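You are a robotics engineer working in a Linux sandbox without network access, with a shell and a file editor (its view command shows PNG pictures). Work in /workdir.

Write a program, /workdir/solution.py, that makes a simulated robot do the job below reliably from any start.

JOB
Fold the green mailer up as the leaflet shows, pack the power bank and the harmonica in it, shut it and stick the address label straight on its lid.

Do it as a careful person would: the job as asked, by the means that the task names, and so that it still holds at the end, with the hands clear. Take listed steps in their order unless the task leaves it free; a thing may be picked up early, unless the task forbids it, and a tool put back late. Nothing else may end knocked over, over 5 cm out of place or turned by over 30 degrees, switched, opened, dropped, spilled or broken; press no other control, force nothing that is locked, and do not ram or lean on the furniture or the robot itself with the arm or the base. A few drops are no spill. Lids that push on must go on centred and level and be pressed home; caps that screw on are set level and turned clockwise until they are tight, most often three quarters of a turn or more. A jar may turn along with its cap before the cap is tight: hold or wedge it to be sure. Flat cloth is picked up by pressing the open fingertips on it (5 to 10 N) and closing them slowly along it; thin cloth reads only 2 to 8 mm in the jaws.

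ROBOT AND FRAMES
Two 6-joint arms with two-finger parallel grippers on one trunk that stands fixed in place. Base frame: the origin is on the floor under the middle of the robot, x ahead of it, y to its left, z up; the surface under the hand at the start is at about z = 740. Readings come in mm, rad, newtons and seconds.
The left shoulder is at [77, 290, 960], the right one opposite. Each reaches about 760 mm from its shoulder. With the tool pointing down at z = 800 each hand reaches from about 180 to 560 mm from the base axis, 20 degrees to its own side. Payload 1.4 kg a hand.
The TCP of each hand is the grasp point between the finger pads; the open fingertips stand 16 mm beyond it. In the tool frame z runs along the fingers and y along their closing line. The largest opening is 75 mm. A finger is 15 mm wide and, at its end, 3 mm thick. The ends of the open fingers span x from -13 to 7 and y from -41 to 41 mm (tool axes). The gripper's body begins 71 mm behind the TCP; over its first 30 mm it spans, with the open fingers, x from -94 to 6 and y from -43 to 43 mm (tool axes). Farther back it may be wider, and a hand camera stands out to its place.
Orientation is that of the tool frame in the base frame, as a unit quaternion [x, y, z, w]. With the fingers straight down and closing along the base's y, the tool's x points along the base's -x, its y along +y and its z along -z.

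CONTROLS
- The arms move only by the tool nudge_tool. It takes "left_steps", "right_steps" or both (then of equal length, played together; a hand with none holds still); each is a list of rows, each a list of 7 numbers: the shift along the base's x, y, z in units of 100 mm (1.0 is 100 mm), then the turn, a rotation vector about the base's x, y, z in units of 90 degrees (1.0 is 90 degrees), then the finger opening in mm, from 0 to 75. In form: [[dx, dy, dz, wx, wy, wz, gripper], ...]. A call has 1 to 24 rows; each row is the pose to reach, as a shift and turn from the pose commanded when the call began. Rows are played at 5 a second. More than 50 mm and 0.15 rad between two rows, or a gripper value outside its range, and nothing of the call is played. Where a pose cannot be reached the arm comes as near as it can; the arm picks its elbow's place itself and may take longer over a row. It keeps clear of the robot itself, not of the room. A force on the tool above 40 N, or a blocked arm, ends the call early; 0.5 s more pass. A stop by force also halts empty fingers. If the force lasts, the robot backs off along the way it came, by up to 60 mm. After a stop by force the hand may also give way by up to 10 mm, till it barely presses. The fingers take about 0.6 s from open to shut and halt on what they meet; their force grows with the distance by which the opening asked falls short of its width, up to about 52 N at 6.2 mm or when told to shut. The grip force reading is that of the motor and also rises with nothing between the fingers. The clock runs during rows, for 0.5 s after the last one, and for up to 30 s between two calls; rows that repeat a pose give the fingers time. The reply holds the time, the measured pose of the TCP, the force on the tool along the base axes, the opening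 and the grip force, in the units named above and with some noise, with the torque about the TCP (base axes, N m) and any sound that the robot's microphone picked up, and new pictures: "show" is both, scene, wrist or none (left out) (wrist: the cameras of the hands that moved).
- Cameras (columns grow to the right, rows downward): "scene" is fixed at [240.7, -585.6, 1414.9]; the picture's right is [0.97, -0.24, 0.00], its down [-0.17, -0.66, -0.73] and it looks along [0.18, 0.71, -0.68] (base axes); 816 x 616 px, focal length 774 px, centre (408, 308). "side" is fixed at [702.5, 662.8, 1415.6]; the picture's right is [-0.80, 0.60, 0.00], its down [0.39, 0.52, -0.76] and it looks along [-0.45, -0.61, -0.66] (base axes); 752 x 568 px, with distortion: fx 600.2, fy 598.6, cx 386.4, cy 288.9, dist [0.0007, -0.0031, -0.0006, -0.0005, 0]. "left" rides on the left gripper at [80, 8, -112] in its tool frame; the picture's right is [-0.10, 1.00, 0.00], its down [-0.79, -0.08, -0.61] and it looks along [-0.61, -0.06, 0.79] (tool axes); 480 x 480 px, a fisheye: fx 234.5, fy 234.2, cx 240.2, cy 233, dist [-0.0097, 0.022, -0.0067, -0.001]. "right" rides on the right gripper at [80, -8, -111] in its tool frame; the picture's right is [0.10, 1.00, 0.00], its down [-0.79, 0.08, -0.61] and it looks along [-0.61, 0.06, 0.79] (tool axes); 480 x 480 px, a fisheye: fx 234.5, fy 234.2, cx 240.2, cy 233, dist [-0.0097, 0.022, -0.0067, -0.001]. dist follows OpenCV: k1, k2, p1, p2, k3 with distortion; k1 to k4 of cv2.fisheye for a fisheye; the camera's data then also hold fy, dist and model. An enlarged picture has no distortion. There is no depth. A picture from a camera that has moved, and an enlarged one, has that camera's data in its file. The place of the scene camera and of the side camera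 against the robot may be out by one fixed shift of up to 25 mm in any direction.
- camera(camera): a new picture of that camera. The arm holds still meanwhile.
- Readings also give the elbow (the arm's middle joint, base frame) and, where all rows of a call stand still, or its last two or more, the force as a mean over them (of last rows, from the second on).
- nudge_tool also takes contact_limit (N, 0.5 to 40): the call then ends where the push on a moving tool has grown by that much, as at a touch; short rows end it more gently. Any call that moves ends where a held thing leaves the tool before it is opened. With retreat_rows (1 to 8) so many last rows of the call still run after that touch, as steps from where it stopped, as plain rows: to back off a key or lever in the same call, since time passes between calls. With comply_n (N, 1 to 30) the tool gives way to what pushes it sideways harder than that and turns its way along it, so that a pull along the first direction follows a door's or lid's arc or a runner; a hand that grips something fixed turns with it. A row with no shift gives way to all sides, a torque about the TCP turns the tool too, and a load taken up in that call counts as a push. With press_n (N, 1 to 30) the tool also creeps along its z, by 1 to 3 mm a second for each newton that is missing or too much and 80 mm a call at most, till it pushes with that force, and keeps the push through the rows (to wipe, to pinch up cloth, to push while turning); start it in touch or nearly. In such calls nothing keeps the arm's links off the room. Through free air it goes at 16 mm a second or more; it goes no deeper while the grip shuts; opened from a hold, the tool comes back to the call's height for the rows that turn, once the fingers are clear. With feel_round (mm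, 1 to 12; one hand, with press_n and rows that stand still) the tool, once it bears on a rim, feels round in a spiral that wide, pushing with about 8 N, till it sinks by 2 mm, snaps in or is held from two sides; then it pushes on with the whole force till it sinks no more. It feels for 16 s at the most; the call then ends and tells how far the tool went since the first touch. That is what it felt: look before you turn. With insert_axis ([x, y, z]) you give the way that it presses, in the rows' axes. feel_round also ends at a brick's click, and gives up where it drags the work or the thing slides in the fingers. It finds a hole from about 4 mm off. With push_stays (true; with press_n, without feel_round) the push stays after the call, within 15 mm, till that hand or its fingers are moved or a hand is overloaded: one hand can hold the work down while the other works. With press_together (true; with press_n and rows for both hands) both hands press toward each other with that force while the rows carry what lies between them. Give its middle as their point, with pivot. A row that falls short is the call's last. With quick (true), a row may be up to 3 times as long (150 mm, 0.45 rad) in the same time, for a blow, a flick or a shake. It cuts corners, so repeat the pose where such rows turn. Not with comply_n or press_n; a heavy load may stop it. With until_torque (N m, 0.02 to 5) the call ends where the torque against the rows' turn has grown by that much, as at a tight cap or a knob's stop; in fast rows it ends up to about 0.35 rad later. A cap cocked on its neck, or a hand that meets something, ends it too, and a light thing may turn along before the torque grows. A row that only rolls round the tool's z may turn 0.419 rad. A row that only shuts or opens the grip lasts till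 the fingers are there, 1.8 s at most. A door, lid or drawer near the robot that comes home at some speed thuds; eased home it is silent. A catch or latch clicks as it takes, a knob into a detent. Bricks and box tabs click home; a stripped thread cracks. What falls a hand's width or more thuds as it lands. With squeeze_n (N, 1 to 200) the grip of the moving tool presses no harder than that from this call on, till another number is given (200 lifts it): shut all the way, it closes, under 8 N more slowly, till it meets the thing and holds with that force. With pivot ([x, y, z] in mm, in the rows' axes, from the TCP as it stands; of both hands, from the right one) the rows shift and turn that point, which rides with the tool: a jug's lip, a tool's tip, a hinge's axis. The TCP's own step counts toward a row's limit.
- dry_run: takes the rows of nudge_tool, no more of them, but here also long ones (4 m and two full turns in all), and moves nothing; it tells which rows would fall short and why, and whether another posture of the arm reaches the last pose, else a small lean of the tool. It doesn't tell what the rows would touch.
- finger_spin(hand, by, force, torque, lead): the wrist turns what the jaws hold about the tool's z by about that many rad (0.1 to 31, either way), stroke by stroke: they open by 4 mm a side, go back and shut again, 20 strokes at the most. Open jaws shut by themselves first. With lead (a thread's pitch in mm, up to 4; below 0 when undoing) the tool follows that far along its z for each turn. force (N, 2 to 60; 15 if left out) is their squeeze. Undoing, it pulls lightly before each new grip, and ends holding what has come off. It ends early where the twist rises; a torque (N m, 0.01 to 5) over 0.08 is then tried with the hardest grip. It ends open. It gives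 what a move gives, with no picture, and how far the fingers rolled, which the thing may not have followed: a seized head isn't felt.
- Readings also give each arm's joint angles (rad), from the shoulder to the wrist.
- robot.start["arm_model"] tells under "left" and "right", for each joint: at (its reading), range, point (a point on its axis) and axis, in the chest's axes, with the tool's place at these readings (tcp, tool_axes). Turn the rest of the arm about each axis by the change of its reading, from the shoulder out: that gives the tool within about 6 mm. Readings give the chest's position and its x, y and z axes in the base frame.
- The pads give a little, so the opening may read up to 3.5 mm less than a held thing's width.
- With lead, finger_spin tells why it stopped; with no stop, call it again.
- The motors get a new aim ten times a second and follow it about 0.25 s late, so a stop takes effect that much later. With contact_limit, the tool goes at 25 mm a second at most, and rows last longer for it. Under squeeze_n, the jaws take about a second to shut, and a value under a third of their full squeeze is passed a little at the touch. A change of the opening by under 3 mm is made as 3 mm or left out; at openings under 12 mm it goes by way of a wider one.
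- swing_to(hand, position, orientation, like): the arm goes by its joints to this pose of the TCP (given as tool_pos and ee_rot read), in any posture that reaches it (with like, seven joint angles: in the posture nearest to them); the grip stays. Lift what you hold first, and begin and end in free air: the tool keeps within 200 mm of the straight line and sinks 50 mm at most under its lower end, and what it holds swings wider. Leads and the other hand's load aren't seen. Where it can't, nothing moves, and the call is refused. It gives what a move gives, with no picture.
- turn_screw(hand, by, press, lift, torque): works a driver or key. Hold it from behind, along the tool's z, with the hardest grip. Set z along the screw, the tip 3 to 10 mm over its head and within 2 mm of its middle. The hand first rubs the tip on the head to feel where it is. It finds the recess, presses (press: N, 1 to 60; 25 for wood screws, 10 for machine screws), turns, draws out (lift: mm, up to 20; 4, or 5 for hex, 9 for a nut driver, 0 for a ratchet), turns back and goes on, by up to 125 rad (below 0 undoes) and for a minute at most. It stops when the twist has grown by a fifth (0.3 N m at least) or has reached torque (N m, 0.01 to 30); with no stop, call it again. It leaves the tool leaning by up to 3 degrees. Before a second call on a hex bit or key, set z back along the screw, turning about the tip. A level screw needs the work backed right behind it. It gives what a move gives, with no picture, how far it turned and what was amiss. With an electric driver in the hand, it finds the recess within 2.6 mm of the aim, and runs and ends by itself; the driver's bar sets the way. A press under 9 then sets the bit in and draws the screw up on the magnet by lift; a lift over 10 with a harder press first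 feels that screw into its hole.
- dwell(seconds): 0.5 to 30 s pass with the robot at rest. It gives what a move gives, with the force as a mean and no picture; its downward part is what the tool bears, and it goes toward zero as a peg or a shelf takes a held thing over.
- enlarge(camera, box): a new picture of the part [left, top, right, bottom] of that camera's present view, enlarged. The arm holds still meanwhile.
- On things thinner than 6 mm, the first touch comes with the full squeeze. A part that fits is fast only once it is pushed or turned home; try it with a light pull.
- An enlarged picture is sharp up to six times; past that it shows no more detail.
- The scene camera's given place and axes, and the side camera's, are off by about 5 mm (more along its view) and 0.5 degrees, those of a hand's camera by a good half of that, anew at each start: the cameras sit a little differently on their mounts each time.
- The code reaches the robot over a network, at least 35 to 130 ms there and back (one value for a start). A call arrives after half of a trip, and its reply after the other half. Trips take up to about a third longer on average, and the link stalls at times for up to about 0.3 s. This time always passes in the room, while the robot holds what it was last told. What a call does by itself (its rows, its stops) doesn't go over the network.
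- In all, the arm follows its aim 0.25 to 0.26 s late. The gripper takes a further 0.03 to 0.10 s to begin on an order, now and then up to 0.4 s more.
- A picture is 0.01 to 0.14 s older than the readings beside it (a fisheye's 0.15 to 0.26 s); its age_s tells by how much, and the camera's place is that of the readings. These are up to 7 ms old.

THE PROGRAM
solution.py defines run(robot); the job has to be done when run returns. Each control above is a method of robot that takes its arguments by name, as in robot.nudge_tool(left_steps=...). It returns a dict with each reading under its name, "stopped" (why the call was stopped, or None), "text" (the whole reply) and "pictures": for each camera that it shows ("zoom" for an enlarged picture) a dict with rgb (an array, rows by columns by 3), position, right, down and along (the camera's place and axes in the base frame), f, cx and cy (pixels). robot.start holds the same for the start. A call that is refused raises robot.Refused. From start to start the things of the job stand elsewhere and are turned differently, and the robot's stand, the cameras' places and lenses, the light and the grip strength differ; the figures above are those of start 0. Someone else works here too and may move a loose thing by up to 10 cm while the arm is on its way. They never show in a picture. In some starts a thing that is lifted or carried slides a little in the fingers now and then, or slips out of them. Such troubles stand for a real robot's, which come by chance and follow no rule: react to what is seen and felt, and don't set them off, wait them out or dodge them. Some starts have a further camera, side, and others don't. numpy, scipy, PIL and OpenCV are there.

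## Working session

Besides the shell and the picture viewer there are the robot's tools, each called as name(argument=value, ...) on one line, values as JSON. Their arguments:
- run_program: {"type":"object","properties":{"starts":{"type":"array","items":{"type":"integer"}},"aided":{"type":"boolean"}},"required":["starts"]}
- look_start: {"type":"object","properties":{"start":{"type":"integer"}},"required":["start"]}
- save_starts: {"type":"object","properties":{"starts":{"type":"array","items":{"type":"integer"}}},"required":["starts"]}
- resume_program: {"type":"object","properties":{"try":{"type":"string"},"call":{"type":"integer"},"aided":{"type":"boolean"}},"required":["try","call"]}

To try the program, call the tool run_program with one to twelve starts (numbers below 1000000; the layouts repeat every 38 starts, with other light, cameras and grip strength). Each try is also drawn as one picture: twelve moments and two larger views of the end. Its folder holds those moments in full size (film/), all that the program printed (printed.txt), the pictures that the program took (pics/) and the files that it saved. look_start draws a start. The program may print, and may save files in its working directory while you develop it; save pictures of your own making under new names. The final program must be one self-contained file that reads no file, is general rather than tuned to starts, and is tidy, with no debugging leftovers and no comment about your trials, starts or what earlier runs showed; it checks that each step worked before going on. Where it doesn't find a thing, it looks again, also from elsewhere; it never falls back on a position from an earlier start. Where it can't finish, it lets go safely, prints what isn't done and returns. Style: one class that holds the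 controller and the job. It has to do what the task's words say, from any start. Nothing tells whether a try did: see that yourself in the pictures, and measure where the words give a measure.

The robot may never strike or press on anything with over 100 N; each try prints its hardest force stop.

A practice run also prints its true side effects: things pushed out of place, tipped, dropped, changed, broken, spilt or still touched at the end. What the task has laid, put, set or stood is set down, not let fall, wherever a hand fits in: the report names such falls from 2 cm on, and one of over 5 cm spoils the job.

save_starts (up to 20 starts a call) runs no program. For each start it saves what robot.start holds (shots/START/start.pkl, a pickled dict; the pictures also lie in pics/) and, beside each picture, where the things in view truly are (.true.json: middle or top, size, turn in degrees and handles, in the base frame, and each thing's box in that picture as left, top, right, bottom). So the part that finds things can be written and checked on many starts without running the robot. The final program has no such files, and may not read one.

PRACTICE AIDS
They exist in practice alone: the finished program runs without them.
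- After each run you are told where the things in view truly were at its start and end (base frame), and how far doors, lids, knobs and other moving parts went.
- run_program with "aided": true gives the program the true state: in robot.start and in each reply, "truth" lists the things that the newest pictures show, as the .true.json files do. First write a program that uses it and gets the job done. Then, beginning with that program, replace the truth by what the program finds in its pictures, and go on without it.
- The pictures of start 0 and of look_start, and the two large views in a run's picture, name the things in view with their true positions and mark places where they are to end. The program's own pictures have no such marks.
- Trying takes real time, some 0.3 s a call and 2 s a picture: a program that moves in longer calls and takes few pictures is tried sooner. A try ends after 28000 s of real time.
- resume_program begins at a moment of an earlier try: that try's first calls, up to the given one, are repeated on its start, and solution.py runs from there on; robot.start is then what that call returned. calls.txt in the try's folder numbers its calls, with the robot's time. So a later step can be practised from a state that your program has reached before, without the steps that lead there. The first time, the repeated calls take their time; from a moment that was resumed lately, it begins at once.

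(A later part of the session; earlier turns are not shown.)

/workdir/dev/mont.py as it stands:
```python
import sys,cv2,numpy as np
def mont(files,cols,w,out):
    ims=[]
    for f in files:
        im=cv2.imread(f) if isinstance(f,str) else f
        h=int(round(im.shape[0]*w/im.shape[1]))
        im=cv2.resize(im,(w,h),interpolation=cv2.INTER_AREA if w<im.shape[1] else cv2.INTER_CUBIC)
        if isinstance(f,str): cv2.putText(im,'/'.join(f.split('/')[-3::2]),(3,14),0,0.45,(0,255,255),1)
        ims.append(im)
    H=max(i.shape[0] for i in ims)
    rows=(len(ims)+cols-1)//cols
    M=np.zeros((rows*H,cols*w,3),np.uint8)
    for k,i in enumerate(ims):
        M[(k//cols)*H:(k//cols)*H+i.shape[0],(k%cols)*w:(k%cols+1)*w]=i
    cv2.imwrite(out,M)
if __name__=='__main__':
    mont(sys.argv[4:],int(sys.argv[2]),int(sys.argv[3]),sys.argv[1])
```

```bash
cd /workdir; cat dev/devrun.py
```

```text
import pickle,traceback,os
import job
from job import *
from devtools import *
KEEP=('hand','grip','lens','rgb','read','joints','way')
def slim(v):return {k:v[k] for k in KEEP}
def brief(f):return str({k.replace('right ','R').replace('left ','L'):round(v) for k,v in f.items() if abs(v)>1.4 and not(abs(v-90)<5.5 and k not in('lid','tuck') and 'wing' not in k)}).replace("'","").replace(' ','')
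def true_box(reply):
    T=truth(reply);b=T.get('green mailer');A=[]
    for t in T.values():
        if 'pivot' in t:
            k=list(folds({'truth':[t]}))[0]
            if PANELS[k][0]=='base':A.append((PANELS[k][1][:2],t['pivot'][:2]))
    if b:A.append(([0,0],b['centre'][:2]))
    if len(A)<2:return np.r_[b['centre'][:2],b['yaw']] if b else None
    a=np.array([x for x,_ in A],float);c=np.array([x for _,x in A],float);am,cm=a.mean(0),c.mean(0);a-=am;c-=cm
    y=np.degrees(np.arctan2((a[:,0]*c[:,1]-a[:,1]*c[:,0]).sum(),(a*c).sum()))
    if b:y=b['yaw']+np.clip(wrapped(y-b['yaw']),-.5,.5);return np.r_[b['centre'][:2],y]
    return np.r_[cm-laid(am,[0,0,y]),y]
class D(Job):
    mode='sync';stop=None;looks=[]
    def log(s,*a):
        with open('log.txt','a') as f:print(*a,file=f)
    def trace(s,tag,hand,*a):
        if not isinstance(s.robot,Counter):return
        a=[x if isinstance(x,(str,list,tuple)) else np.round(x,2 if np.ndim(x)==0 else 1) for x in a]
        if tag=='STEP':
            s.step=a[0];s.save()
            if s.stop and s.stop in a[0]:raise SystemExit
        if hand is None:return s.log(f'#{s.robot.n} t{s.reply["t"]:.0f}',tag,*a)
        f=brief(folds(s.reply));b=truth(s.reply).get('green mailer')
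        if b:
            d=apply(inverse(s.box()),b['centre']);d=(round(d[0]),round(d[1]),round(wrapped(b['yaw']-s.state[58])),round(b['tilt']))
            if max(map(abs,d))>1:f+=f' box{d}'
        s.log(f'#{s.robot.n}' if tag else '   ',tag,*a,'err',s.local(hand)-s.local(hand,s.goal[hand][:3,3]),f)
    def save(s):
        d={k:v for k,v in s.__dict__.items() if k!='robot' and not callable(v)};d['views']=[{'hand':v['hand']} for v in s.views]
        pickle.dump((s.robot.n,d),open(f'ck_{s.robot.n}.pkl','wb'))
    def look(s,hand):
        v=Job.look(s,hand);s.reply=dict(s.reply,truth=s.robot.last.get('truth',[]));os.makedirs('v',exist_ok=True);s.looks=s.looks[-1:]+[s.reply['truth']]
        pickle.dump(dict(slim(v),state=s.state,seen=s.seen,spread=s.spread,holder=s.holder,places=s.places,colour=getattr(s,'table_colour',0),other=(s.joints[OTHER[hand]],s.grip[OTHER[hand]]),truth=s.reply['truth'],step=getattr(s,'step','')),open(f'v/{s.robot.n}.pkl','wb'));return v
    def find_blank(s,view):
        b=true_box(s.reply)
        if s.mode in('sync','fix') and not s.views and b is not None:
            share,place=s.match_blank(view);s.state[BOX_AT]=b;s.spread[BOX_AT,BOX_AT]=np.diag([.1,.1,.01]);s.views.append(view)
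            g=s.state.copy();g[BOX_AT]=[*place[:2],b[2]+wrapped(place[2]-b[2])];return s.absorb(view,(14,10,7,5,3,2.5,2.5),g)>40
        r=Job.find_blank(s,view)
        s.log('  blank',r,*([] if b is None else ['err',np.r_[(s.state[BOX_AT]-b)[:2],wrapped(s.state[58]-b[2])]]));return r
    def sight(s,hand,name):
        r=Job.sight(s,hand,name);t=truth(s.reply).get(name.replace('label','address label'));p=s.places[name]
        s.log('  sight',name,r and round(r,1),t and np.r_[p[:2]-t['centre'][:2],wrapped(2*(p[2]-t['yaw']))/2]);return r
    def see(s):
        if s.mode!='sync':
            s.looks=[];old=s.state[BOX_AT].copy();Job.see(s);f={};b=None
            for t in s.looks:f.update(folds({'truth':t}));c=true_box({'truth':t});b=b if c is None else c
            e=None if b is None else np.r_[(s.state[BOX_AT]-b)[:2],wrapped(s.state[58]-b[2])]
            mine={k:s.fold(k) for k in FOLD_AT};bad={k:v for k,v in f.items() if abs(s.fold(k)-v)>5 and not(s.holder[0] and k.startswith(s.holder[0]))}
            s.log(f'#{s.robot.n} see',s.state[BOX_AT],'moved',s.state[BOX_AT]-old,brief(mine),f'{s.share:.2f}',s.counts,'ERR',e,'TRUE'+str({k:round(v) for k,v in bad.items()}) if bad else '')
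            if s.mode=='fix':
                for k,v in bad.items():
                    if abs(s.fold(k)-v)>15 and k.split()[-1] not in('top','inner'):s.state[FOLD_AT[k]]=s.seen[FOLD_AT[k]]=v;s.log('FIXED',k)
            return
        f={};b=None
        for h in HANDS:
            if h!=s.holder[0]:
                s.look(h);f.update(folds(s.reply));c=true_box(s.reply);b=b if c is None else c
        old=s.state[BOX_AT].copy()
        for k,v in f.items():s.state[FOLD_AT[k]]=v
        if b is not None:s.state[BOX_AT]=[*b[:2],old[2]+wrapped(b[2]-old[2])]
        s.log(f'#{s.robot.n} see',s.state[BOX_AT],'moved',s.state[BOX_AT]-old,brief(f))
def go(robot,mode='sync',stop=None,ck=None,then=None):
    if ck:J=restore(D,robot,ck)
    else:J=D(robot);J.prepare();dev(J)
    J.mode,J.stop=mode,stop
    try:
        if then:then(J)
        else:J.run()
    except SystemExit:print('stopped at',stop)
    except Exception:J.log(traceback.format_exc());print(traceback.format_exc()[-300:])
    J.save();J.log('END',J.robot.n,J.reply['t'])
```

```bash
cd /workdir; for d in runs/067_start* runs/066_start{81,90,103,108} runs/065_start*; do [ -f $d/log.txt ] || continue; echo "== $d"; awk '/STEP shut/{p=1} /STEP stick/{p=0} p' $d/log.txt | grep -E "lid held|tuck in|both|tuck left|^#.*lid down [0-9]" | sed -E 's/,?[LR]wing:[0-9]+//g; s/^#[0-9]+ //; s/  +/ /g' | cut -c1-80 | paste -sd'|' | sed 's/|lid held/\nlid held/g' ; done 2>/dev/null | cut -c1-420
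```

```text
== runs/067_start126
lid held err [ 2.6 5.7 -2.8] {tuck:73,lid:50} box(-4, 0, 0, 0)|tuck in 3.06 0.98 err [ 1.9 -1.0 0.1] {tuck:120,lid:53} box(-4, 0, 0, 0)|both 59 err [ 4.2 -0.9 -2.4] {tuck:114,lid:58} box(-4, 0, 0, 0)|both 67 err [ 4.1 -0.1 -3.1] {tuck:112,lid:66} box(-4, 0, 0, 0)|tuck left err [0.5 4.7 2.4] {lid:68,tuck:103} box(-4, 0, 0, 0)|lid down 1.21 1.36 err [ 5.1 -3.3 1.4] {lid:91,tuck:89} box(-4, -6, 1, 0)
== runs/067_start130
lid held err [ 2.4 4.9 -3.3] {tuck:75,lid:49} box(-8, 5, 1, 0)|tuck in 3.69 1.25 err [ 1.7 -1.3 0.1] {tuck:121,lid:53} box(-8, 5, 1, 0)|both 59 err [ 5.3 0.9 -1.4] {tuck:118,lid:57} box(-8, 5, 1, 0)|both 67 err [ 6.1 2.9 -1.1] {tuck:117,lid:64} box(-8, 5, 1, 0)|tuck left err [-0.3 3.6 2.0] {lid:67,tuck:103} box(-8, 5, 1, 0)|lid down 1.06 1.4 err [ 5.1 -1.2 1.4] {lid:91,tuck:89} box(-8, 5, 1, 0)
== runs/067_start131
lid held err [ 2.2 3.3 -4.3] {tuck:70,lid:50} box(3, 7, -1, 0)|tuck in 4.47 0.99 err [ 1.2 -1.1 -0.5] {tuck:122,lid:54} box(2, 7, -1, 0)|both 59 err [ 5.1 3.6 -2.7] {tuck:122,lid:57} box(3, 7, -1, 0)|both 67 err [ 4.7 6.0 -0.7] {tuck:121,lid:61} box(3, 7, -1, 0)|tuck left err [-5.0 -7.7 -0.2] {tuck:132,lid:32} box(1, -6, 1, 0)|lid down 0.81 -1.44 err [ 7.7 -14.9 -1.4] {tuck:122,lid:46} box(1, -6, 1, 0)
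lid held err [ 1.1 1.3 -3.5] {tuck:79,lid:50} box(4, 7, -1, 0)|tuck in 4.22 0.5 err [ 1.0 -0.7 -0.6] {tuck:124,lid:53} box(4, 7, -1, 0)|both 59 err [ 4.2 2.2 -2.4] {tuck:122,lid:56} box(4, 7, -1, 0)|both 67 err [ 4.1 3.7 -1.8] {tuck:120,lid:62} box(4, 7, -1, 0)|tuck left err [-2.1 3.1 1.0] {lid:63,tuck:104} box(4, 6, -1, 0)|lid down 1.43 -1.17 err [ 5.3 -6.5 -1.2] {lid:91,tuck:89} box(2, -5, 2, 0)
== runs/067_start132

== runs/067_start134
lid held err [ 2.4 3.5 -2.3] {tuck:70,lid:50} box(-2, -5, 0, 0)|tuck in 3.87 1.16 err [ 2.5 -1.6 -1.6] {tuck:119,lid:54} box(-2, -5, 0, 0)|both 59 err [ 3.3 1.9 -2.2] {tuck:118,lid:60} box(-2, -5, 0, 0)|both 67 err [ 3.4 1.1 -2.4] {tuck:113,lid:68} box(-2, -5, 0, 0)|tuck left err [1.0 1.4 3.8] {lid:70,tuck:102} box(-2, -5, 0, 0)|lid down 1.18 1.13 err [ 3.8 -2.7 1.1] {lid:91,tuck:89} box(-2, -6, 0, 0)
== runs/067_start135
lid held err [ 2.6 5.2 -2.9] {tuck:72,lid:50} box(-3, -14, 0, 0)|tuck in 4.09 1.46 err [ 1.7 -1.2 1.1] {tuck:121,lid:54} box(-3, -14, 0, 0)|both 59 err [3.3 3.2 1.1] {tuck:120,lid:59} box(-3, -14, 0, 0)|both 67 err [2.7 3.6 1.5] {tuck:117,lid:65} box(-3, -14, 0, 0)|tuck left err [1.1 2.4 2.9] {lid:70,tuck:103} box(-3, -15, 0, 0)|lid down 1.12 1.67 err [ 4.7 -1.3 1.7] {lid:91,tuck:89} box(-3, -21, 0, 0)
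== runs/067_start137
lid held err [ 0.8 3.7 -0.6] {tuck:78,lid:49} box(-2, 0, 1, 0)|tuck in 3.59 1.28 err [ 3.1 -1.6 -1.3] {tuck:119,lid:53} box(-2, 0, 1, 0)|both 59 err [ 4.9 -1.9 -3.8] {tuck:114,lid:61} box(-2, 0, 1, 0)|both 67 err [ 5.1 -0.3 -3.2] {tuck:112,lid:69} box(-2, 0, 1, 0)|tuck left err [-1.2 2.1 3.8] {lid:81,tuck:97} box(-2, -4, 1, 0)|lid down 0.73 1.96 err [ 3.2 -1.4 2.0] {lid:91,tuck:89} box(-3, -6, 1, 0)
== runs/067_start138
lid held err [ 1.5 1.7 -1.8] {tuck:74,lid:51}|tuck in 3.78 1.15 err [ 1.4 -1.6 -1.7] {tuck:121,lid:55}|both 59 err [ 3.2 -1.2 -4.0] {tuck:115,lid:63}|both 67 err [ 3.1 -0.7 -3.5] {tuck:111,lid:70}|tuck left err [-0.8 4.5 2.5] {lid:71,tuck:102}|lid down 1.23 1.93 err [ 6.8 -7.8 1.9] {lid:91,tuck:89} box(-3, -12, 3, 0)
== runs/067_start142
lid held err [ 1.2 4.1 -4.2] {tuck:74,lid:52} box(2, -10, 0, 0)|tuck in 3.23 1.79 err [ 0.4 -2.4 -2.1] {tuck:121,lid:55} box(2, -10, 0, 0)|both 59 err [ 4.5 -0.2 -2.0] {tuck:117,lid:56} box(2, -10, 0, 0)|both 67 err [ 5.2 2.5 -2.3] {tuck:116,lid:62} box(2, -10, 0, 0)|tuck left err [-1.1 -8.6 -1.3] {tuck:115,lid:25} box(2, -15, 1, 0)|lid down 0.84 -0.34 err [ 9.5 -14.0 -0.3] {lid:47,tuck:110} box(2, -15, 1, 2)
lid held err [ 3.5 7.7 -7.6] {tuck:77,lid:47} box(1, -10, 0, 0)|tuck in 3.73 0.48 err [ 0.3 -0.4 0.2] {tuck:123,lid:49} box(1, -10, 0, 0)|both 59 err [ 3.3 2.3 -0.1] {tuck:120,lid:50} box(1, -10, 0, 0)|both 67 err [ 3.2 10.5 6.0] {lid:32,tuck:101} box(1, -13, 0, 0)|tuck left err [-5.0 -7.5 1.4] {tuck:119,lid:24} box(2, -15, 0, 0)|lid down 0.85 -0.74 err [ 6.7 -16.8 -0.7] {lid:41,tuck:111} box(2, -15, 0, 0)
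lid held err [ 5.9 6.8 -6.0] {tuck:75,lid:49} box(0, -10, 0, 0)|tuck in 3.0 0.82 err [ 1.4 -1.3 -1.7] {tuck:123,lid:53} box(0, -10, 0, 0)|both 59 err [ 4.6 0.9 -4.1] {tuck:119,lid:53} box(0, -10, 0, 0)|both 67 err [ 3.4 4.7 -1.4] {tuck:112,lid:47} box(0, -11, 0, 0)|tuck left err [-4.9 -6.6 0.3] {tuck:117,lid:23} box(0, -16, 1, 0)|lid down 0.7 1.96 err [ 5.7 -14.7 2.0] {lid:42,tuck:112} box(0, -16, 1, 0)
== runs/067_start144
lid held err [ 1.5 4.0 -2.3] {tuck:75,lid:50} box(-4, -6, 0, 0)|tuck in 4.23 1.16 err [ 3.1 -1.3 -0.4] {tuck:121,lid:54} box(-4, -6, 0, 0)|both 59 err [ 5.2 3.8 -1.1] {tuck:121,lid:58} box(-4, -6, 0, 0)|both 67 err [ 5.1 4.1 -0.1] {tuck:118,lid:65} box(-4, -6, 0, 0)|tuck left err [-0.0 5.1 4.1] {lid:68,tuck:103} box(-4, -6, 0, 0)|lid down 1.09 1.81 err [ 4.7 -0.7 1.8] {lid:91,tuck:89} box(-4, -6, 0, 0)
== runs/067_start149
lid held err [ 0.8 1.8 -1.2] {tuck:74,lid:50} box(3, 1, -1, 0)|tuck in 4.21 1.42 err [ 0.2 -1.5 -0.1] {tuck:122,lid:54} box(3, 1, -1, 0)|both 59 err [ 3.2 3.6 -2.4] {tuck:122,lid:59} box(3, 1, -1, 0)|both 67 err [ 3.2 3.9 -2.4] {tuck:118,lid:67} box(3, 1, -1, 0)|tuck left err [0.0 5.1 2.0] {lid:72,tuck:102} box(3, 1, -1, 0)|lid down 0.74 1.74 err [2.8 1.3 1.7] {lid:91,tuck:89} box(2, 0, -1, 0)
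== runs/067_start150
lid held err [ 1.2 2.3 -1.8] {tuck:68,lid:50}|tuck in 4.51 1.61 err [ 2.6 -2.1 -1.9] {tuck:121,lid:56}|both 59 err [ 3.3 0.8 -1.9] {tuck:118,lid:61} box(-1, 2, 0, 0)|both 67 err [ 3.5 2.8 -0.1] {tuck:117,lid:68}|tuck left err [-0.5 1.9 0.5] {lid:72,tuck:102}|lid down 1.18 1.49 err [ 5.5 -2.9 1.5] {lid:91,tuck:89} box(-4, -11, -1, 0)
== runs/066_start81
lid held err [ 3.5 6.0 -4.4] {tuck:70,lid:50} box(2, -7, 0, 0)|tuck in 3.38 1.74 err [ 1.7 -1.7 0.4] {tuck:119,lid:54} box(2, -7, 0, 0)|both 59 err [ 4.1 1.7 -1.5] {tuck:118,lid:58} box(2, -7, 0, 0)|both 67 err [ 3.9 2.4 -0.4] {tuck:115,lid:64} box(2, -7, 0, 0)|tuck left err [-0.1 4.6 5.2] {lid:66,tuck:103} box(2, -7, 0, 0)|lid down 3.0 1.95 err [ 7.5 -3.4 1.9] {lid:91,tuck:89} box(1, -19, 1, 0)
== runs/066_start90
lid held err [ 0.1 6.2 -4.9] {tuck:75,lid:49} box(1, 3, 0, 0)|tuck in 2.76 1.98 err [ 0.2 -2.1 -0.0] {tuck:122,lid:52} box(1, 3, 0, 0)|both 59 err [ 2.7 -1.6 -4.0] {tuck:116,lid:57} box(1, 3, 0, 0)|both 67 err [ 2.8 -0.6 -1.9] {tuck:114,lid:63} box(1, 3, 0, 0)|tuck left err [-3.8 5.0 4.4] {lid:64,tuck:103} box(1, 3, 0, 0)|lid down 1.46 0.97 err [ 3.9 -4.3 1.0] {tuck:89,lid:91} box(1, 2, 0, 0)
== runs/066_start103
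lid held err [ 0.2 1.7 -0.6] {tuck:77,lid:50} box(-1, 4, 0, 0)|tuck in 2.9 0.98 err [ 4.2 -1.6 -2.5] {tuck:118,lid:52} box(-1, 4, 0, 0)|both 59 err [ 6.6 -2.1 -7.4] {tuck:115,lid:59} box(-1, 4, 0, 0)|both 67 err [ 7.1 -3.3 -7.4] {tuck:110,lid:67} box(-1, 4, 0, 0)|tuck left err [-0.3 5.5 3.4] {lid:71,tuck:102}|lid down 0.86 0.79 err [ 8.7 -7.0 0.8] {lid:91,tuck:89} box(-4, -7, 0, 0)
== runs/066_start108
lid held err [ 0.8 2.2 -1.6] {tuck:71,lid:53} box(-2, 3, 1, 0)|tuck in 5.14 1.29 err [ 2.8 -1.8 -1.9] {tuck:124,lid:59} box(-2, 3, 1, 0)|both 59 err [ 5.9 2.2 -3.9] {tuck:122,lid:64} box(-2, 3, 1, 0)|both 67 err [ 5.6 3.7 -2.4] {tuck:120,lid:71} box(-2, 3, 1, 0)|tuck left err [0.1 3.8 2.9] {lid:72,tuck:101} box(-2, 3, 1, 0)|lid down 3.44 3.02 err [ 5.1 -1.0 3.0] {lid:91,tuck:89} box(-3, -1, 1, 0)
```

```bash
cd /workdir; sed -n '/def track/,/def look/p' dev/core.py | head -190
```

```text
    def track(self, hand, poses, step, opening=None, push=None):
        """Even steps from the hand's last goal through the given poses. In a wide turn the hand turns as its joints lead it."""
        opening = self.grip[hand] if opening is None else opening
        result, last = [], self.goal[hand]
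        for pose in poses:
            stops = [pose]
            if angle_between(last, pose) > 60 * DEG:
                first, _ = self.motors_for(hand, last, self.joints[hand])
                way = self.motors_for(hand, pose, first)[0] - first
                stops[:0] = [frame(blend(last, pose, s)[:3, 3], self.chain(hand, first + s * way)[0][:3, :3]) for s in (0.25, 0.5, 0.75)]
            for stop in stops:
                count = max(np.linalg.norm(stop[:3, 3] - last[:3, 3]) / step, angle_between(last, stop) / min(0.12, step / 100), 1)
                result += [(blend(last, stop, s), opening, push) for s in np.linspace(0, 1, int(np.ceil(count)) + 1)[1:]]
                last = stop
        return result

    def move(self, hand, *poses, step=25.0, opening=None, push=None, free=True, rest=1, **options):
        return self.play({hand: self.track(hand, poses, step, opening, push)}, free and push is None, rest, **options)

    def settle(self, hand, within=1.0):
        """Corrects what is left of the way to the goal."""
        for _ in range(3):
            if np.linalg.norm(self.tip(hand)[:3, 3] - self.goal[hand][:3, 3]) < within:
                break
            self.move(hand, self.goal[hand])

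    def swing(self, hand, tip):
        """Goes to a pose in free air by the joints, which also makes the commanded pose known."""
        q, _ = self.motors_for(hand, tip, self.joints[hand])
        pose = self.chain(hand, q)[0]
        before = self.joints[hand]
        self.call("swing_to", hand=hand, position=pose[:3, 3].tolist(), like=np.insert(q, 2, 0).tolist(),
                  orientation=Rotation.from_matrix(pose[:3, :3]).as_quat().tolist())
        self.command[hand], self.aim[hand], self.goal[hand] = pose, q, tip
        self.way[hand] = np.clip((self.joints[hand] - before) / (0.1 * DEG), -1, 1)

    # ---- pictures

    def view_of(self, hand, picture):
        rgb = picture["rgb"].astype(np.float32)
        axes = Rotation.from_matrix(np.stack([picture["right"], picture["down"], picture["along"]], 1)).as_matrix()
        soft = cv2.GaussianBlur(rgb, (0, 0), 0.7)
        red, green, blue = cv2.split(soft)
        card, light = (green - red > 0.2 * (green + red + 10)) & (green > 0.95 * blue), soft.mean(2)
        face = np.clip((green - red - 0.12 * (green + red)) / 5, -1, 1) * (green > 0.9 * blue - 2)
        face = np.where((light < 60) & (red < 1.15 * green + 2), np.maximum(face, 0), face)
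        view = dict(hand=hand, grip=self.grip[hand], lens={k: v for k, v in picture.items() if k != "rgb"}, rgb=picture["rgb"],
                    read=frame(picture["position"], axes), joints=self.joints[hand], way=self.way[hand],
                    green=green - TUNE["red"] * red, light=light, card=np.float32(card), face=face,
                    warmth=np.log((red + 4) / (blue + 4)), tint=np.log((green + 4) / np.sqrt((red + 4) * (blue + 4))))
        own, other = hand_balls(round(self.grip[hand])), self.arm_balls(OTHER[hand], self.joints[OTHER[hand]], self.grip[OTHER[hand]])
        own, masked = own[own[:, 0] < 10], np.zeros(card.shape, np.uint8)
        for to_camera, balls in ((inverse(view["read"]) @ self.read_tool(hand) @ frame(TIP), own),
                                 (inverse(self.camera_pose(view, self.state)), other)):
            local = apply(to_camera, balls[:, :3])
            for pixel, size in zip(project(picture, local), (balls[:, 3] + 6) / np.linalg.norm(local, axis=1) * picture["f"]):
                cv2.circle(masked, (int(pixel[0]), int(pixel[1])), int(size), 1, -1)
        return dict(view, masked=masked > 0)

    def look(self, hand):
```

```bash
cd /workdir; for s in 126 134 149; do echo "=== $s"; awk '/STEP latch the left/{p=1} /STEP raise the right|STEP flatten the right|STEP turn the right/{p=0} p' runs/067_start$s/log.txt | grep -vE "^    " | cut -c1-210 | head -34; done
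```

```text
=== 126
#376 t697 STEP latch the left side
#393 rolled err [-1.4  3.3  6.1] {Linner:71,Lwing:-3} box(-5, 0, 0, 0)
#394 t724 NOTE ['stopped in row 2 (left hand): the held thing left the tool; the commanded pose is now the measured one']
#396 pinched 8.5 727.8 err [1.2 4.9 1.4] {Linner:106,Ltop:74,Lwing:-3} box(-5, 0, 0, 0)
#397 t730 SOUND click, click
#397 drawn 9.2 2 err [ 2.0 -1.8 -9.4] {Linner:99,Ltop:81,Lwing:-3} box(-5, 0, 0, 0)
#403 seated err [ 0.8 -5.9 -7.4] {Lwing:-3} box(-6, 0, 0, 0)
#409 see [397.7  -5.6 -90.2] moved [1.0 0.4 0.1] {Rbackear:83,Rinner:2,Rwing:4,Ltop:98,Linner:4,Lwing:-4} 0.99 [139, 106] ERR [ 0.7 -5.6  0.0] 
#409 t752 STEP latch the left side
#420 rolled err [ 0.4 -1.0 -0.1] {Lwing:-3} box(-6, 0, 0, 0)
#422 pinched 8.5 772.3 err [ 1.9 -4.7 -4.0] {Lwing:-3} box(-6, 0, 0, 0)
#423 drawn 11.6 0 err [ 1.9 -7.1 -6.3] {Lwing:-3} box(-6, 0, 0, 0)
#424 drawn 10.5 0 err [  2.5 -10.1  -7.3] {Lwing:-3} box(-6, 0, 0, 0)
#427 pinched 8.5 780.7 err [ 1.4 -1.9 -1.0] {Lwing:-3} box(-6, 0, 0, 0)
#428 drawn 14.8 0 err [ 1.3 -4.4 -2.0] {Lwing:-3} box(-6, 0, 0, 0)
#429 drawn 13.8 0 err [  3.8 -10.0 -14.5] {Lwing:-3} box(-6, 0, 0, 0)
#432 pinched 8.9 789.6 err [ 1.4 -1.6 -1.8] {Lwing:-3} box(-6, 0, 0, 0)
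#433 drawn 18.2 0 err [ 1.5 -4.9 -1.1] {Lwing:-3} box(-6, 0, 0, 0)
#434 drawn 14.5 0 err [  3.9  -8.8 -12.5] {Lwing:-3} box(-6, 0, 0, 0)
#441 seated err [ 0.1 -5.4 -7.2] {Lwing:-3} box(-6, 0, 0, 0)
#447 see [398.1  -5.3 -90.3] moved [ 0.4  0.4 -0.1] {lid:2,Rbackear:83,Rinner:2,Rwing:4,Ltop:21,Lwing:-3} 0.98 [143, 109] ERR [ 0.1 -5.3  0.0] TRUE{'left top': 93}
#447 t817 STEP latch the left side
#458 rolled err [-0.3 -0.2  1.1] {Lwing:-3} box(-5, 0, 0, 0)
#460 pinched 8.5 836.8 err [ 1.9 -7.1 -7.6] {Lwing:-3} box(-5, 0, 0, 0)
#461 drawn 11.0 0 err [ 2.1 -9.7 -6.0] {Lwing:-3} box(-5, 0, 0, 0)
#462 drawn 11.6 0 err [  1.9 -11.3  -5.0] {Lwing:-3} box(-5, 0, 0, 0)
#465 pinched 8.5 845.3 err [ 1.6 -0.0 -3.9] {Lwing:-3} box(-5, 0, 0, 0)
#466 drawn 13.0 0 err [ 2.0 -2.9 -2.7] {Lwing:-3} box(-5, 0, 0, 0)
#467 drawn 13.9 0 err [  2.3  -6.2 -13.6] {Lwing:-3} box(-5, 0, 0, 0)
#470 pinched 8.5 854.2 err [ 1.2 -1.7 -3.7] {Lwing:-3} box(-5, 0, 0, 0)
#471 drawn 17.6 0 err [ 1.5 -5.2 -2.5] {Lwing:-3} box(-5, 0, 0, 0)
#472 drawn 14.2 0 err [  2.4  -6.8 -12.5] {Lwing:-3} box(-5, 0, 0, 0)
#479 seated err [ 0.1 -4.2 -6.6] {Lwing:-3} box(-5, 0, 0, 0)
#482 see [398.7  -5.1 -90.4] moved [ 0.7  0.2 -0.2] {Rbackear:83,Rinner:2,Rwing:4,Lwing:-4} 0.99 [126] ERR [ 0.7 -5.1 -0.2] 
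=== 134
#413 t759 STEP latch the left side
#430 rolled err [-2.7  0.8  5.7] {Linner:79,Lwing:-3} box(-2, -6, 0, 0)
#431 t786 NOTE ['stopped in row 2 (left hand): the held thing left the tool; the commanded pose is now the measured one']
#433 pinched 8.7 789.5 err [-0.7 -0.3  1.7] {Linner:111,Ltop:69,Lwing:-3} box(-2, -6, 1, 1)
#434 drawn 29.2 0 err [ 1.2 -2.1  3.2] {Linner:111,Ltop:69,Lwing:-3} box(-3, -7, 1, 0)
#435 drawn 29.2 0 err [ 3.8 -6.4  1.2] {Linner:111,Ltop:69,Lwing:-3} box(-3, -7, 1, 0)
#438 pinched 8.4 797.9 err [ 0.4 -6.9  0.4] {Linner:111,Ltop:69,Lwing:-3} box(-3, -7, 1, 0)
#439 t800 SOUND click, click
#439 drawn 14.7 2 err [ 1.4 -8.4  1.7] {Linner:100,Ltop:80,Lwing:-3} box(-3, -7, 1, 0)
#445 seated err [ 1.8 -1.7 -7.1] {Lwing:-4,lid:-2} box(-3, -6, 1, 0)
#451 see [390.4   1.8 -90.5] moved [0.5 1.3 0.1] {Router:-2,Rtop:14,Rinner:-11,Ltop:96,Lwing:-4} 0.97 [144, 124] ERR [ 6.4 -2.2 -0.0] 
#451 t821 STEP latch the left side
#462 rolled err [-0.8  0.5  0.7] {Lwing:-3} box(-2, -6, 0, 0)
#464 pinched 8.6 842.6 err [ 1.4 -4.1 -6.3] {Lwing:-3,lid:-2} box(-2, -6, 0, 0)
#465 drawn 11.3 0 err [ 2.7 -5.9 -3.9] {Lwing:-3,lid:-2} box(-2, -6, 0, 0)
#466 drawn 9.6 0 err [  4.0  -8.8 -14.2] {} box(-2, -6, 0, 0)
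#469 pinched 8.6 851.3 err [ 1.0 -1.0 -3.1] {Lwing:-3} box(-2, -6, 0, 0)
#470 drawn 14.6 0 err [ 1.1 -3.0 -1.2] {Lwing:-3} box(-2, -6, 0, 0)
#471 drawn 9.0 0 err [  3.0  -6.1 -14.1] {} box(-2, -6, 0, 0)
#474 pinched 8.6 860.0 err [ 1.5  0.7 -2.9] {Lwing:-3} box(-2, -6, 0, 0)
#475 drawn 19.0 0 err [ 2.3 -0.8 -0.7] {Lwing:-3} box(-2, -6, 0, 0)
#476 drawn 18.9 0 err [ 3.4 -3.2 -0.6] {Lwing:-3} box(-2, -6, 0, 0)
#483 seated err [ 0.4 -2.6 -6.1] {Lwing:-3,lid:-2} box(-2, -6, 0, 0)
#486 see [389.6   2.0 -90.8] moved [-0.8  0.2 -0.3] {lid:-1,tuck:2,Router:-2,Rtop:14,Rinner:-11,Lwing:-4} 0.96 [148] ERR [ 5.6 -2.0 -0.3] 
#493 see [388.8   2.4 -90.7] moved [-0.8  0.4  0.1] {lid:-2,tuck:2,Rtop:13,Rinner:-12,Lwing:-4} 0.97 [153, 169] ERR [ 4.8 -1.6  0.1] TRUE{'right inner': 0, 'right top': 0, 'right front ear': 91}
#497 taken 2.5 err [ 2.6 -1.7 -1.1] {Lwing:-3} box(-2, -6, 1, 1)
#500 see [385.6   3.2 -90.4] moved [-3.2  0.9  0.3] {lid:-2,Router:-2,Rtop:13,Rinner:-11,Lwing:-4} 0.99 [161] ERR [ 4.6 -0.8 -0.4] TRUE{'right inner': 0}
=== 149
#392 t746 STEP latch the left side
#405 t769 NOTE ['stopped in row 4 (left hand): the held thing left the tool; the commanded pose is now the measured one']
#410 rolled err [-0.7  1.9  4.5] {Linner:76,Lwing:-3} box(1, 2, -1, 0)
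#412 pinched 8.5 778.2 err [1.9 3.1 0.8] {Linner:112,Ltop:68,Lwing:-3}
#413 t780 SOUND click, click
#413 drawn 11.8 2 err [ 2.5 -1.7 -5.4] {Linner:100,Ltop:80,Lwing:-3}
#419 seated err [ 0.8 -6.5 -9.6] {Lwing:-4}
#425 see [394.5  -6.9 -90.7] moved [0.7 0.9 0.1] {Rtop:2,Rwing:4,Linner:3,Lwing:-3} 0.95 [115, 90] ERR [-0.5  2.1  0.8] 
#425 t802 STEP latch the left side
#436 rolled err [ 0.3 -0.4  0.9] {Lwing:-3} box(2, 2, -1, 0)
#438 pinched 8.6 822.8 err [ 2.6 -4.0 -2.7] {Lwing:-3}
#439 drawn 11.6 0 err [ 2.4 -7.1 -6.9] {Lwing:-3}
#440 drawn 9.8 0 err [ 3.2 -9.1 -5.5] {Lwing:-3}
#443 pinched 8.6 832.1 err [ 3.0 -1.6  0.0] {Lwing:-3}
#444 drawn 15.5 0 err [ 2.7 -5.0 -1.5] {Lwing:-3}
#445 drawn 9.1 0 err [  4.9 -11.5 -15.9] {Lwing:-3}
#448 pinched 8.6 841.2 err [ 2.5 -0.6 -0.4] {Lwing:-3}
#449 drawn 20.4 0 err [ 3.2 -6.4 -1.8] {Lwing:-3}
#450 drawn 17.3 0 err [ 2.7 -5.7 -4.6] {Lwing:-3}
#457 seated err [ 1.4 -5.3 -8.2] {Lwing:-4}
#463 see [394.7  -6.0 -90.7] moved [0.2 0.9 0.0] {Rtop:2,Rwing:4,Linner:5,Lwing:-2} 0.95 [137, 93] ERR [-0.3  2.0  0.8] 
#463 t868 STEP latch the left side
#474 rolled err [ 0.8 -0.8  1.2] {Lwing:-3} box(2, 1, -1, 0)
#476 pinched 8.6 889.7 err [ 2.9 -4.0 -4.9] {Lwing:-3} box(2, 0, 0, 0)
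#477 drawn 11.9 0 err [ 3.0 -7.6 -4.7] {Lwing:-3} box(2, 0, 0, 0)
#478 drawn 10.9 0 err [ 4.0 -9.5 -9.5] {Lwing:-3} box(2, 0, 0, 0)
#481 pinched 8.6 898.4 err [ 2.6 -0.6 -3.0] {Lwing:-3}
#482 drawn 14.6 0 err [ 2.3 -4.7 -3.1] {Lwing:-3}
#483 drawn 10.4 0 err [  3.2  -6.5 -13.2] {Lwing:-3}
#486 pinched 8.6 907.3 err [ 2.6 -1.0 -3.5] {Lwing:-3}
#487 drawn 19.5 0 err [ 2.7 -4.8 -3.5] {Lwing:-3}
#488 drawn 20.2 0 err [ 4.9 -9.2 -3.9] {Lwing:-3}
#495 seated err [ 1.6 -4.8 -8.3] {Lwing:-5}
#498 see [394.3  -5.8 -90.7] moved [-0.4  0.2  0.1] {Rtop:2,Rwing:4,Lwing:-2} 0.96 [113] ERR [-0.7  1.2  0.6] 
```

```bash
cd /workdir; sed -n '/def look/,/def learn_table/p' dev/core.py; cat dev/v4.py
```

```text
    def look(self, hand):
        return self.view_of(hand, self.robot.camera(camera=hand)["pictures"][hand])

    def camera_pose(self, view, state):
        c = state[ARM_AT[view["hand"]]]
        fix = self.correction(view["hand"], view["joints"], view["way"], state)
        return fix @ view["read"] @ frame(c[22:25], turn(c[25:] * DEG))

    def camera_slopes(self, view, state):
        """How the camera shifts and turns (world axes) with each of its arm's errors."""
        hand, camera = view["hand"], self.camera_pose(view, state)
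        _, points, axes = self.chain(hand, view["joints"] + self.joint_errors(hand, view["joints"], view["way"], state))
        place = camera[:3, 3]
        joints = np.vstack([np.cross(axes, place - apply(self.foot(hand, state), points)).T, axes.T]) * DEG
        foot = np.block([[np.eye(3), -skew(place - points[0]) * DEG], [np.zeros((3, 3)), np.eye(3) * DEG]])
        mount = np.kron(np.diag([1, DEG]), camera[:3, :3])
        return np.hstack([joints, -joints * view["way"], joints[:, 1:5] * self.weight_torques(hand, view["joints"]),
                          foot, mount])

    # ---- the mailer's model

    def box(self, state=None):
        """The mailer's frame: under the middle of its base, x to its right side, y toward its lid."""
        return placed((self.state if state is None else state)[BOX_AT])

    def fold(self, name):
        return self.state[FOLD_AT[name]]

    def panel_frames(self, state):
        frames = {"base": self.box(state) @ frame(UP * CARD / 2)}
        for name, (parent, point, axis, _, _) in PANELS.items():
            if parent:
                frames[name] = frames[parent] @ hinge(point, axis * state[FOLD_AT[name]] * DEG)
        return frames

    def edge_points(self, frames, eye):
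        """Points on the rims of the faces that the eye sees: place, outward direction, edge direction, panel."""
        result = []
        for k, name in enumerate(NAMES):
            t, outline = frames[name], PANELS[name][3]
            face = np.sign(apply(inverse(t), eye)[2]) * CARD / 2
            for a, b in zip(outline, np.roll(outline, -1, 0)):
                length = np.linalg.norm(b - a)
                count, along = int((length - 3) / 5), (b - a) / length
                for s in 2 + (length - 4) * (np.arange(count) + 0.5) / max(count, 1):
                    result.append(np.r_[apply(t, [*(a + s * along), face]), t[:3, :2] @ [along[1], -along[0]],
                                        t[:3, :2] @ along, k])
        result = np.array(result)
        return result[:, :3], result[:, 3:6], result[:, 6:9], result[:, 9].astype(int)

    def find_edges(self, view, camera, frames, reach):
        """Seeks the mailer's edges within reach (pixels) of where they are expected."""
        def hits(pixels):
            return cast(frames, NAMES, eye, np.float32(camera[:3, :3] @ rays_through(view["lens"], pixels).T))

        eye, back = camera[:3, 3], inverse(camera)
        points, outward, along, owners = self.edge_points(frames, eye)
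        pixel = project(view["lens"], apply(back, points))
        tangent = unit(project(view["lens"], apply(back, points + along)) - pixel)
        normal = np.stack([tangent[:, 1], -tangent[:, 0]], 1)
        normal *= np.sign(((project(view["lens"], apply(back, points + outward)) - pixel) * normal).sum(1))[:, None]
        offsets = np.arange(-reach - 1, reach + 1.01, 0.5)
        profile = sample(view["green"], pixel[:, None] + offsets[:, None] * normal[:, None])
        drop = np.nan_to_num(profile[:, :-2] - profile[:, 2:])
        best = np.argmax(drop[:, 1:-1] * (1 - 0.3 * abs(offsets[2:-2]) / reach), 1) + 1
        a, b, c = (drop[np.arange(len(points)), best + k] for k in (-1, 0, 1))
        offset = offsets[best + 1] + 0.5 * np.clip(0.5 * (a - c) / np.minimum(a - 2 * b + c, -1e-6), -1, 1) + TUNE["bias"]
        found = pixel + offset[:, None] * normal
        good = (b > TUNE["drop"]) & (b >= np.maximum(a, c)) & (sample(view["face"], found - 2.5 * normal) > 0.05)
        good &= sample(np.float32(view["masked"]), found + 3 * normal) * (sample(view["light"], found + 3 * normal) < 70) == 0
        (within, _), (next_to, edge), (beyond, _) = (hits(pixel + step * normal) for step in (-0.2, 0.9, 3))
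        good &= within * (np.linalg.norm(points - eye, axis=1) - 2) < 1
        good &= edge | (next_to == 0) & (beyond == 0)
        return points[good], owners[good], found[good], normal[good]

    def point_slopes(self, frames, points, owners):
        """How points of the panels move with the mailer's place and folds."""
        slopes = np.zeros((len(points), 3, STATES))
        slopes[:, 0, 56] = slopes[:, 1, 57] = 1
        slopes[:, :, 58] = np.cross(UP, points - frames["base"][:3, 3]) * DEG
        for k in np.unique(owners):
            name, mine = NAMES[k], owners == k
            while name != "base":
                parent, point, axis, _, _ = PANELS[name]
                t = frames[name]
                slopes[mine, :, FOLD_AT[name]] = np.cross(t[:3, :3] @ axis, points[mine] - apply(t, point)) * DEG
                name = parent
        return slopes

    def absorb(self, view, reaches=(8, 5, 3, 2.5, 2.5), guess=None):
        """Fits the estimate of the arm and the mailer to a picture. Returns the number of edge points that fit."""
        prior = np.r_[self.state, np.zeros(6)]
        information = np.zeros((STATES + 6, STATES + 6))
        information[:STATES, :STATES] = np.linalg.inv(self.spread)
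        information[STATES:, STATES:] = np.diag(1 / np.array([0.5, 0.5, 0.5, 0.1 * DEG, 0.1 * DEG, 0.1 * DEG]) ** 2)
        x = np.r_[self.state if guess is None else guess, np.zeros(6)]

        def camera_at(x):
            camera = self.camera_pose(view, x)
            return frame(camera[:3, 3] + x[-6:-3], turn(x[-3:]) @ camera[:3, :3])

        for reach in reaches:
            frames = self.panel_frames(x)
            points, owners, found, normal = self.find_edges(view, camera_at(x), frames, reach)
            if len(points) < 8:
                return 0
            flat = np.array([apply(inverse(frames[NAMES[k]]), p) for p, k in zip(points, owners)])
            for _ in range(3):
                frames, camera = self.panel_frames(x), camera_at(x)
                stack = np.array([frames[name] for name in NAMES])[owners]
                points = np.einsum("nij,nj->ni", stack[:, :3, :3], flat) + stack[:, :3, 3]
                misses = [((project(view["lens"], apply(inverse(camera), points + d)) - found) * normal).sum(1)
                          for d in np.vstack([np.zeros(3), np.eye(3) * 0.1])]
                miss, pull = misses[0], (np.array(misses[1:]) - misses[0]).T / 0.1
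                by_camera = -np.hstack([pull, np.cross(points - camera[:3, 3], pull)])
                slopes = np.hstack([np.einsum("ni,nis->ns", pull, self.point_slopes(frames, points, owners)), by_camera])
                slopes[:, ARM_AT[view["hand"]]] = by_camera @ self.camera_slopes(view, x)
                weight = 1 / (1 + (miss / max(0.5, reach / 5)) ** 2) / max(0.7, reach / 5) ** 2
                total = information + (slopes.T * weight) @ slopes
                x -= np.linalg.solve(total, (slopes.T * weight) @ miss + information @ (x - prior))
        self.state, self.spread = x[:STATES], np.linalg.inv(total)[:STATES, :STATES]
        view["camera"], view["edges"] = camera_at(x), (found, miss, owners)
        return int((abs(miss) < 1).sum())

    def sight_lines(self, view):
        """Rays through the pixels round the mailer, with what each tells for a green face and for a cut edge."""
        camera, (red, green, blue) = self.camera_pose(view, self.state), cv2.split(cv2.GaussianBlur(np.float32(view["rgb"]), (0, 0), 0.7))
        face = view["face"]
        bright, warm = (cv2.morphologyEx(image, cv2.MORPH_TOPHAT, disc(3)) for image in (red, np.log((red + 6) / (green + 6))))
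        ridge = np.maximum((bright - 6) / 25 * (red > 0.9 * blue), np.minimum(warm / TUNE["warm"] - 0.5, bright / 6 - 0.3) * (red > 0.72 * blue))
        edge = cv2.GaussianBlur(cv2.dilate(np.clip(ridge, 0, 1) * (cv2.blur(view["card"], (7, 7)) > 0.3), disc(1)), (0, 0), 0.7)
        rows, columns = np.indices(face.shape)
        close = cv2.dilate(view["card"], disc(45)) > 0
        chosen = ~view["masked"] & close & ((edge > 0.15) | (rows % 2 == 0) & (columns % 2 == 0))
        rays = camera[:3, :3] @ rays_through(view["lens"], np.c_[columns[chosen], rows[chosen]]).T
        weight = np.where(edge > 0.15, 1, 4)[chosen]
        face = face * (1 - edge)
        return camera[:3, 3], np.float32(rays), weight * face[chosen], weight * (TUNE["tan"] * edge + TUNE["dim"] * np.maximum(face, 0))[chosen]

    def agreement(self, lines, state, names=NAMES, behind=itertools.repeat(None)):
        """How well the mailer in a state agrees with the sight lines of some views."""
        frames, total = self.panel_frames(state), 0.0
        for (eye, rays, face, edge), rest in zip(lines, behind):
            nearest, cut = cast(frames, names, eye, rays, rest)
            total += face @ ((nearest > 0) & ~cut) + edge @ cut
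        return total

    def climb(self, lines, state, steps):
        """Shifts and turns the mailer while that agrees better with the sight lines."""
        best = self.agreement(lines, state)
        moves = np.zeros((6, STATES))
        moves[:, BOX_AT] = np.vstack([np.eye(3), -np.eye(3)]) * [1, 1, 0.4]
        for step in steps:
            while True:
                scores = [self.agreement(lines, state + step * move) for move in moves]
                if max(scores) < best + 3:
                    break
                best, state = max(scores), state + step * moves[np.argmax(scores)]
        return state

    def turn_folds(self, lines, state, expected, trusts):
        """Sets one fold after another to the angle that agrees best with the sight lines and with what is expected."""
        state = state.copy()
        for name, trust in trusts.items():
            k, moving, frames = FOLD_AT[name], branch(name), self.panel_frames(state)
            behind = [cast(frames, [other for other in NAMES if other not in moving], *line[:2]) for line in lines]

            def worth(*angles):
                trial = np.r_[state[:k], angles, state[k + len(angles):]]
                doubt = np.log(1 + ((trial - expected)[k:k + len(angles)] / 5) ** 2).sum()
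                return self.agreement(lines, trial, moving, behind) - trust * doubt

            if name.endswith("outer") and trusts[moving[1]] == TUNE["prior"]:
                rolls = itertools.product(range(0, 91, 15), (0, 30, 60, 90), (0, 35, 60, 90))
                state[k:k + 3] = max([state[k:k + 3], *rolls], key=lambda angles: worth(*angles))
            angle = max([state[k], *np.arange(-50 if "ear" in name else -8, 116, 6.0)], key=worth)
            state[k] = max(angle + np.array([0, -3, -1.5, 1.5, 3]), key=worth)
        return state

    def fit_mailer(self, views, before, held):
        """Fits the mailer's place and folds to some views, and tells what share of the green in them that explains."""
        def fitted(start):
            choices = np.tile(start, (6, 1))
            choices[:, folds] += np.outer(np.linspace(0, 1, 6), (before - expected)[folds])
            state = max(choices, key=lambda choice: self.agreement(lines, choice) - 0.5 * abs(choice - expected).sum())
            for _ in range(3):
                last, state = state, self.climb(lines, self.turn_folds(lines, state, expected, trusts), (6, 2))
                if abs(state - last).max() < 7:
                    break
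            return state

        def worth(state):
            return self.agreement(lines, state) - (TUNE["held"] if held else TUNE["free"]) * np.linalg.norm((state - expected)[BOX_AT] * [1, 1, 2])

        lines, expected = [self.sight_lines(view) for view in views], self.state.copy()
        sides = {"front", "back", "lid", "tuck", *(view["hand"] for view in views)}
        trusts = {name: TUNE["prior"] if abs(expected[k] - before[k]) > 2 else TUNE["still"] for name, k in FOLD_AT.items() if name.split()[0] in sides}
        folds, climbed = [FOLD_AT[name] for name in trusts], self.climb(lines, expected, (24, 6, 2))
        self.state = max(map(fitted, [climbed, expected] if abs(climbed - expected).max() > 5 else [climbed]), key=worth)
        spread = np.full(STATES, 0.001)
        spread[BOX_AT], spread[folds] = (3, 3, 1), 3
        self.spread = np.diag(spread ** 2)
        self.counts = [self.absorb(view, (3, 2.5, 2.5)) for view in views]
        return self.agreement(lines, self.state) / sum(np.maximum(line[2], 0).sum() + 500 for line in lines)

    def from_above(self, view, image, height=TABLE):
        """An image of the view, as it lies on the map's grid at a height."""
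        local = apply(inverse(self.camera_pose(view, self.state)), np.dstack([GRID, np.full(GRID.shape[:2], height)]))
        seen = local[..., 2] > np.cos(WIDEST) * np.linalg.norm(local, axis=-1)
        return np.where(seen, sample(np.float32(image), project(view["lens"], local)), np.nan)

    def evidence(self, views, kind, height):
        """How much the views agree, for each cell at a height, that it has a kind of colour (from -1 to 1)."""
        total, weight = 0, 0.1
        for view in views:
            votes = self.from_above(view, np.where(view["masked"], np.nan, 2 * self.colour(view, kind) - 1), height)
            eye = self.camera_pose(view, self.state)[:3, 3]
            steep = np.isfinite(votes) / (1 + ((GRID - eye[:2]) ** 2).sum(2) / (eye[2] - height) ** 2)
            total, weight = total + steep * np.nan_to_num(votes), weight + steep
        return total / weight

    def learn_table(self, views):
# replays looks with the state and 'seen' that the run had; usage v4.py RUN n...
from v1 import *
run=f'/workdir/runs/{sys.argv[1]}';only=[int(a) for a in sys.argv[2:]];J=job_of(run);ims=[]
for n,ds in sees(run):
    if n not in only:continue
    J.state=ds[0]['state'].copy();f={}
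    for d in ds:f.update(folds(d))
    b=true_box(ds[-1]);b=true_box(ds[0]) if b is None else b
    vs=[view(J,d) for d in ds];t=time.time();s0=J.state.copy();q=J.fit_mailer(vs,ds[0]['seen'],len(vs)<2)
    T=J.state.copy()
    for k,v in f.items():T[FOLD_AT[k]]=v
    print(n,f'{time.time()-t:.1f}s {q:.2f}','start',(s0[BOX_AT]-b).round(),'err',(J.state[BOX_AT]-b).round(),{k:(round(J.fold(k)),round(v)) for k,v in f.items() if abs(J.fold(k)-v)>4});ims+=[draw(J,v) for v in vs]
from mont import mont
mont(ims,3,480,'/workdir/view/a.png')
```

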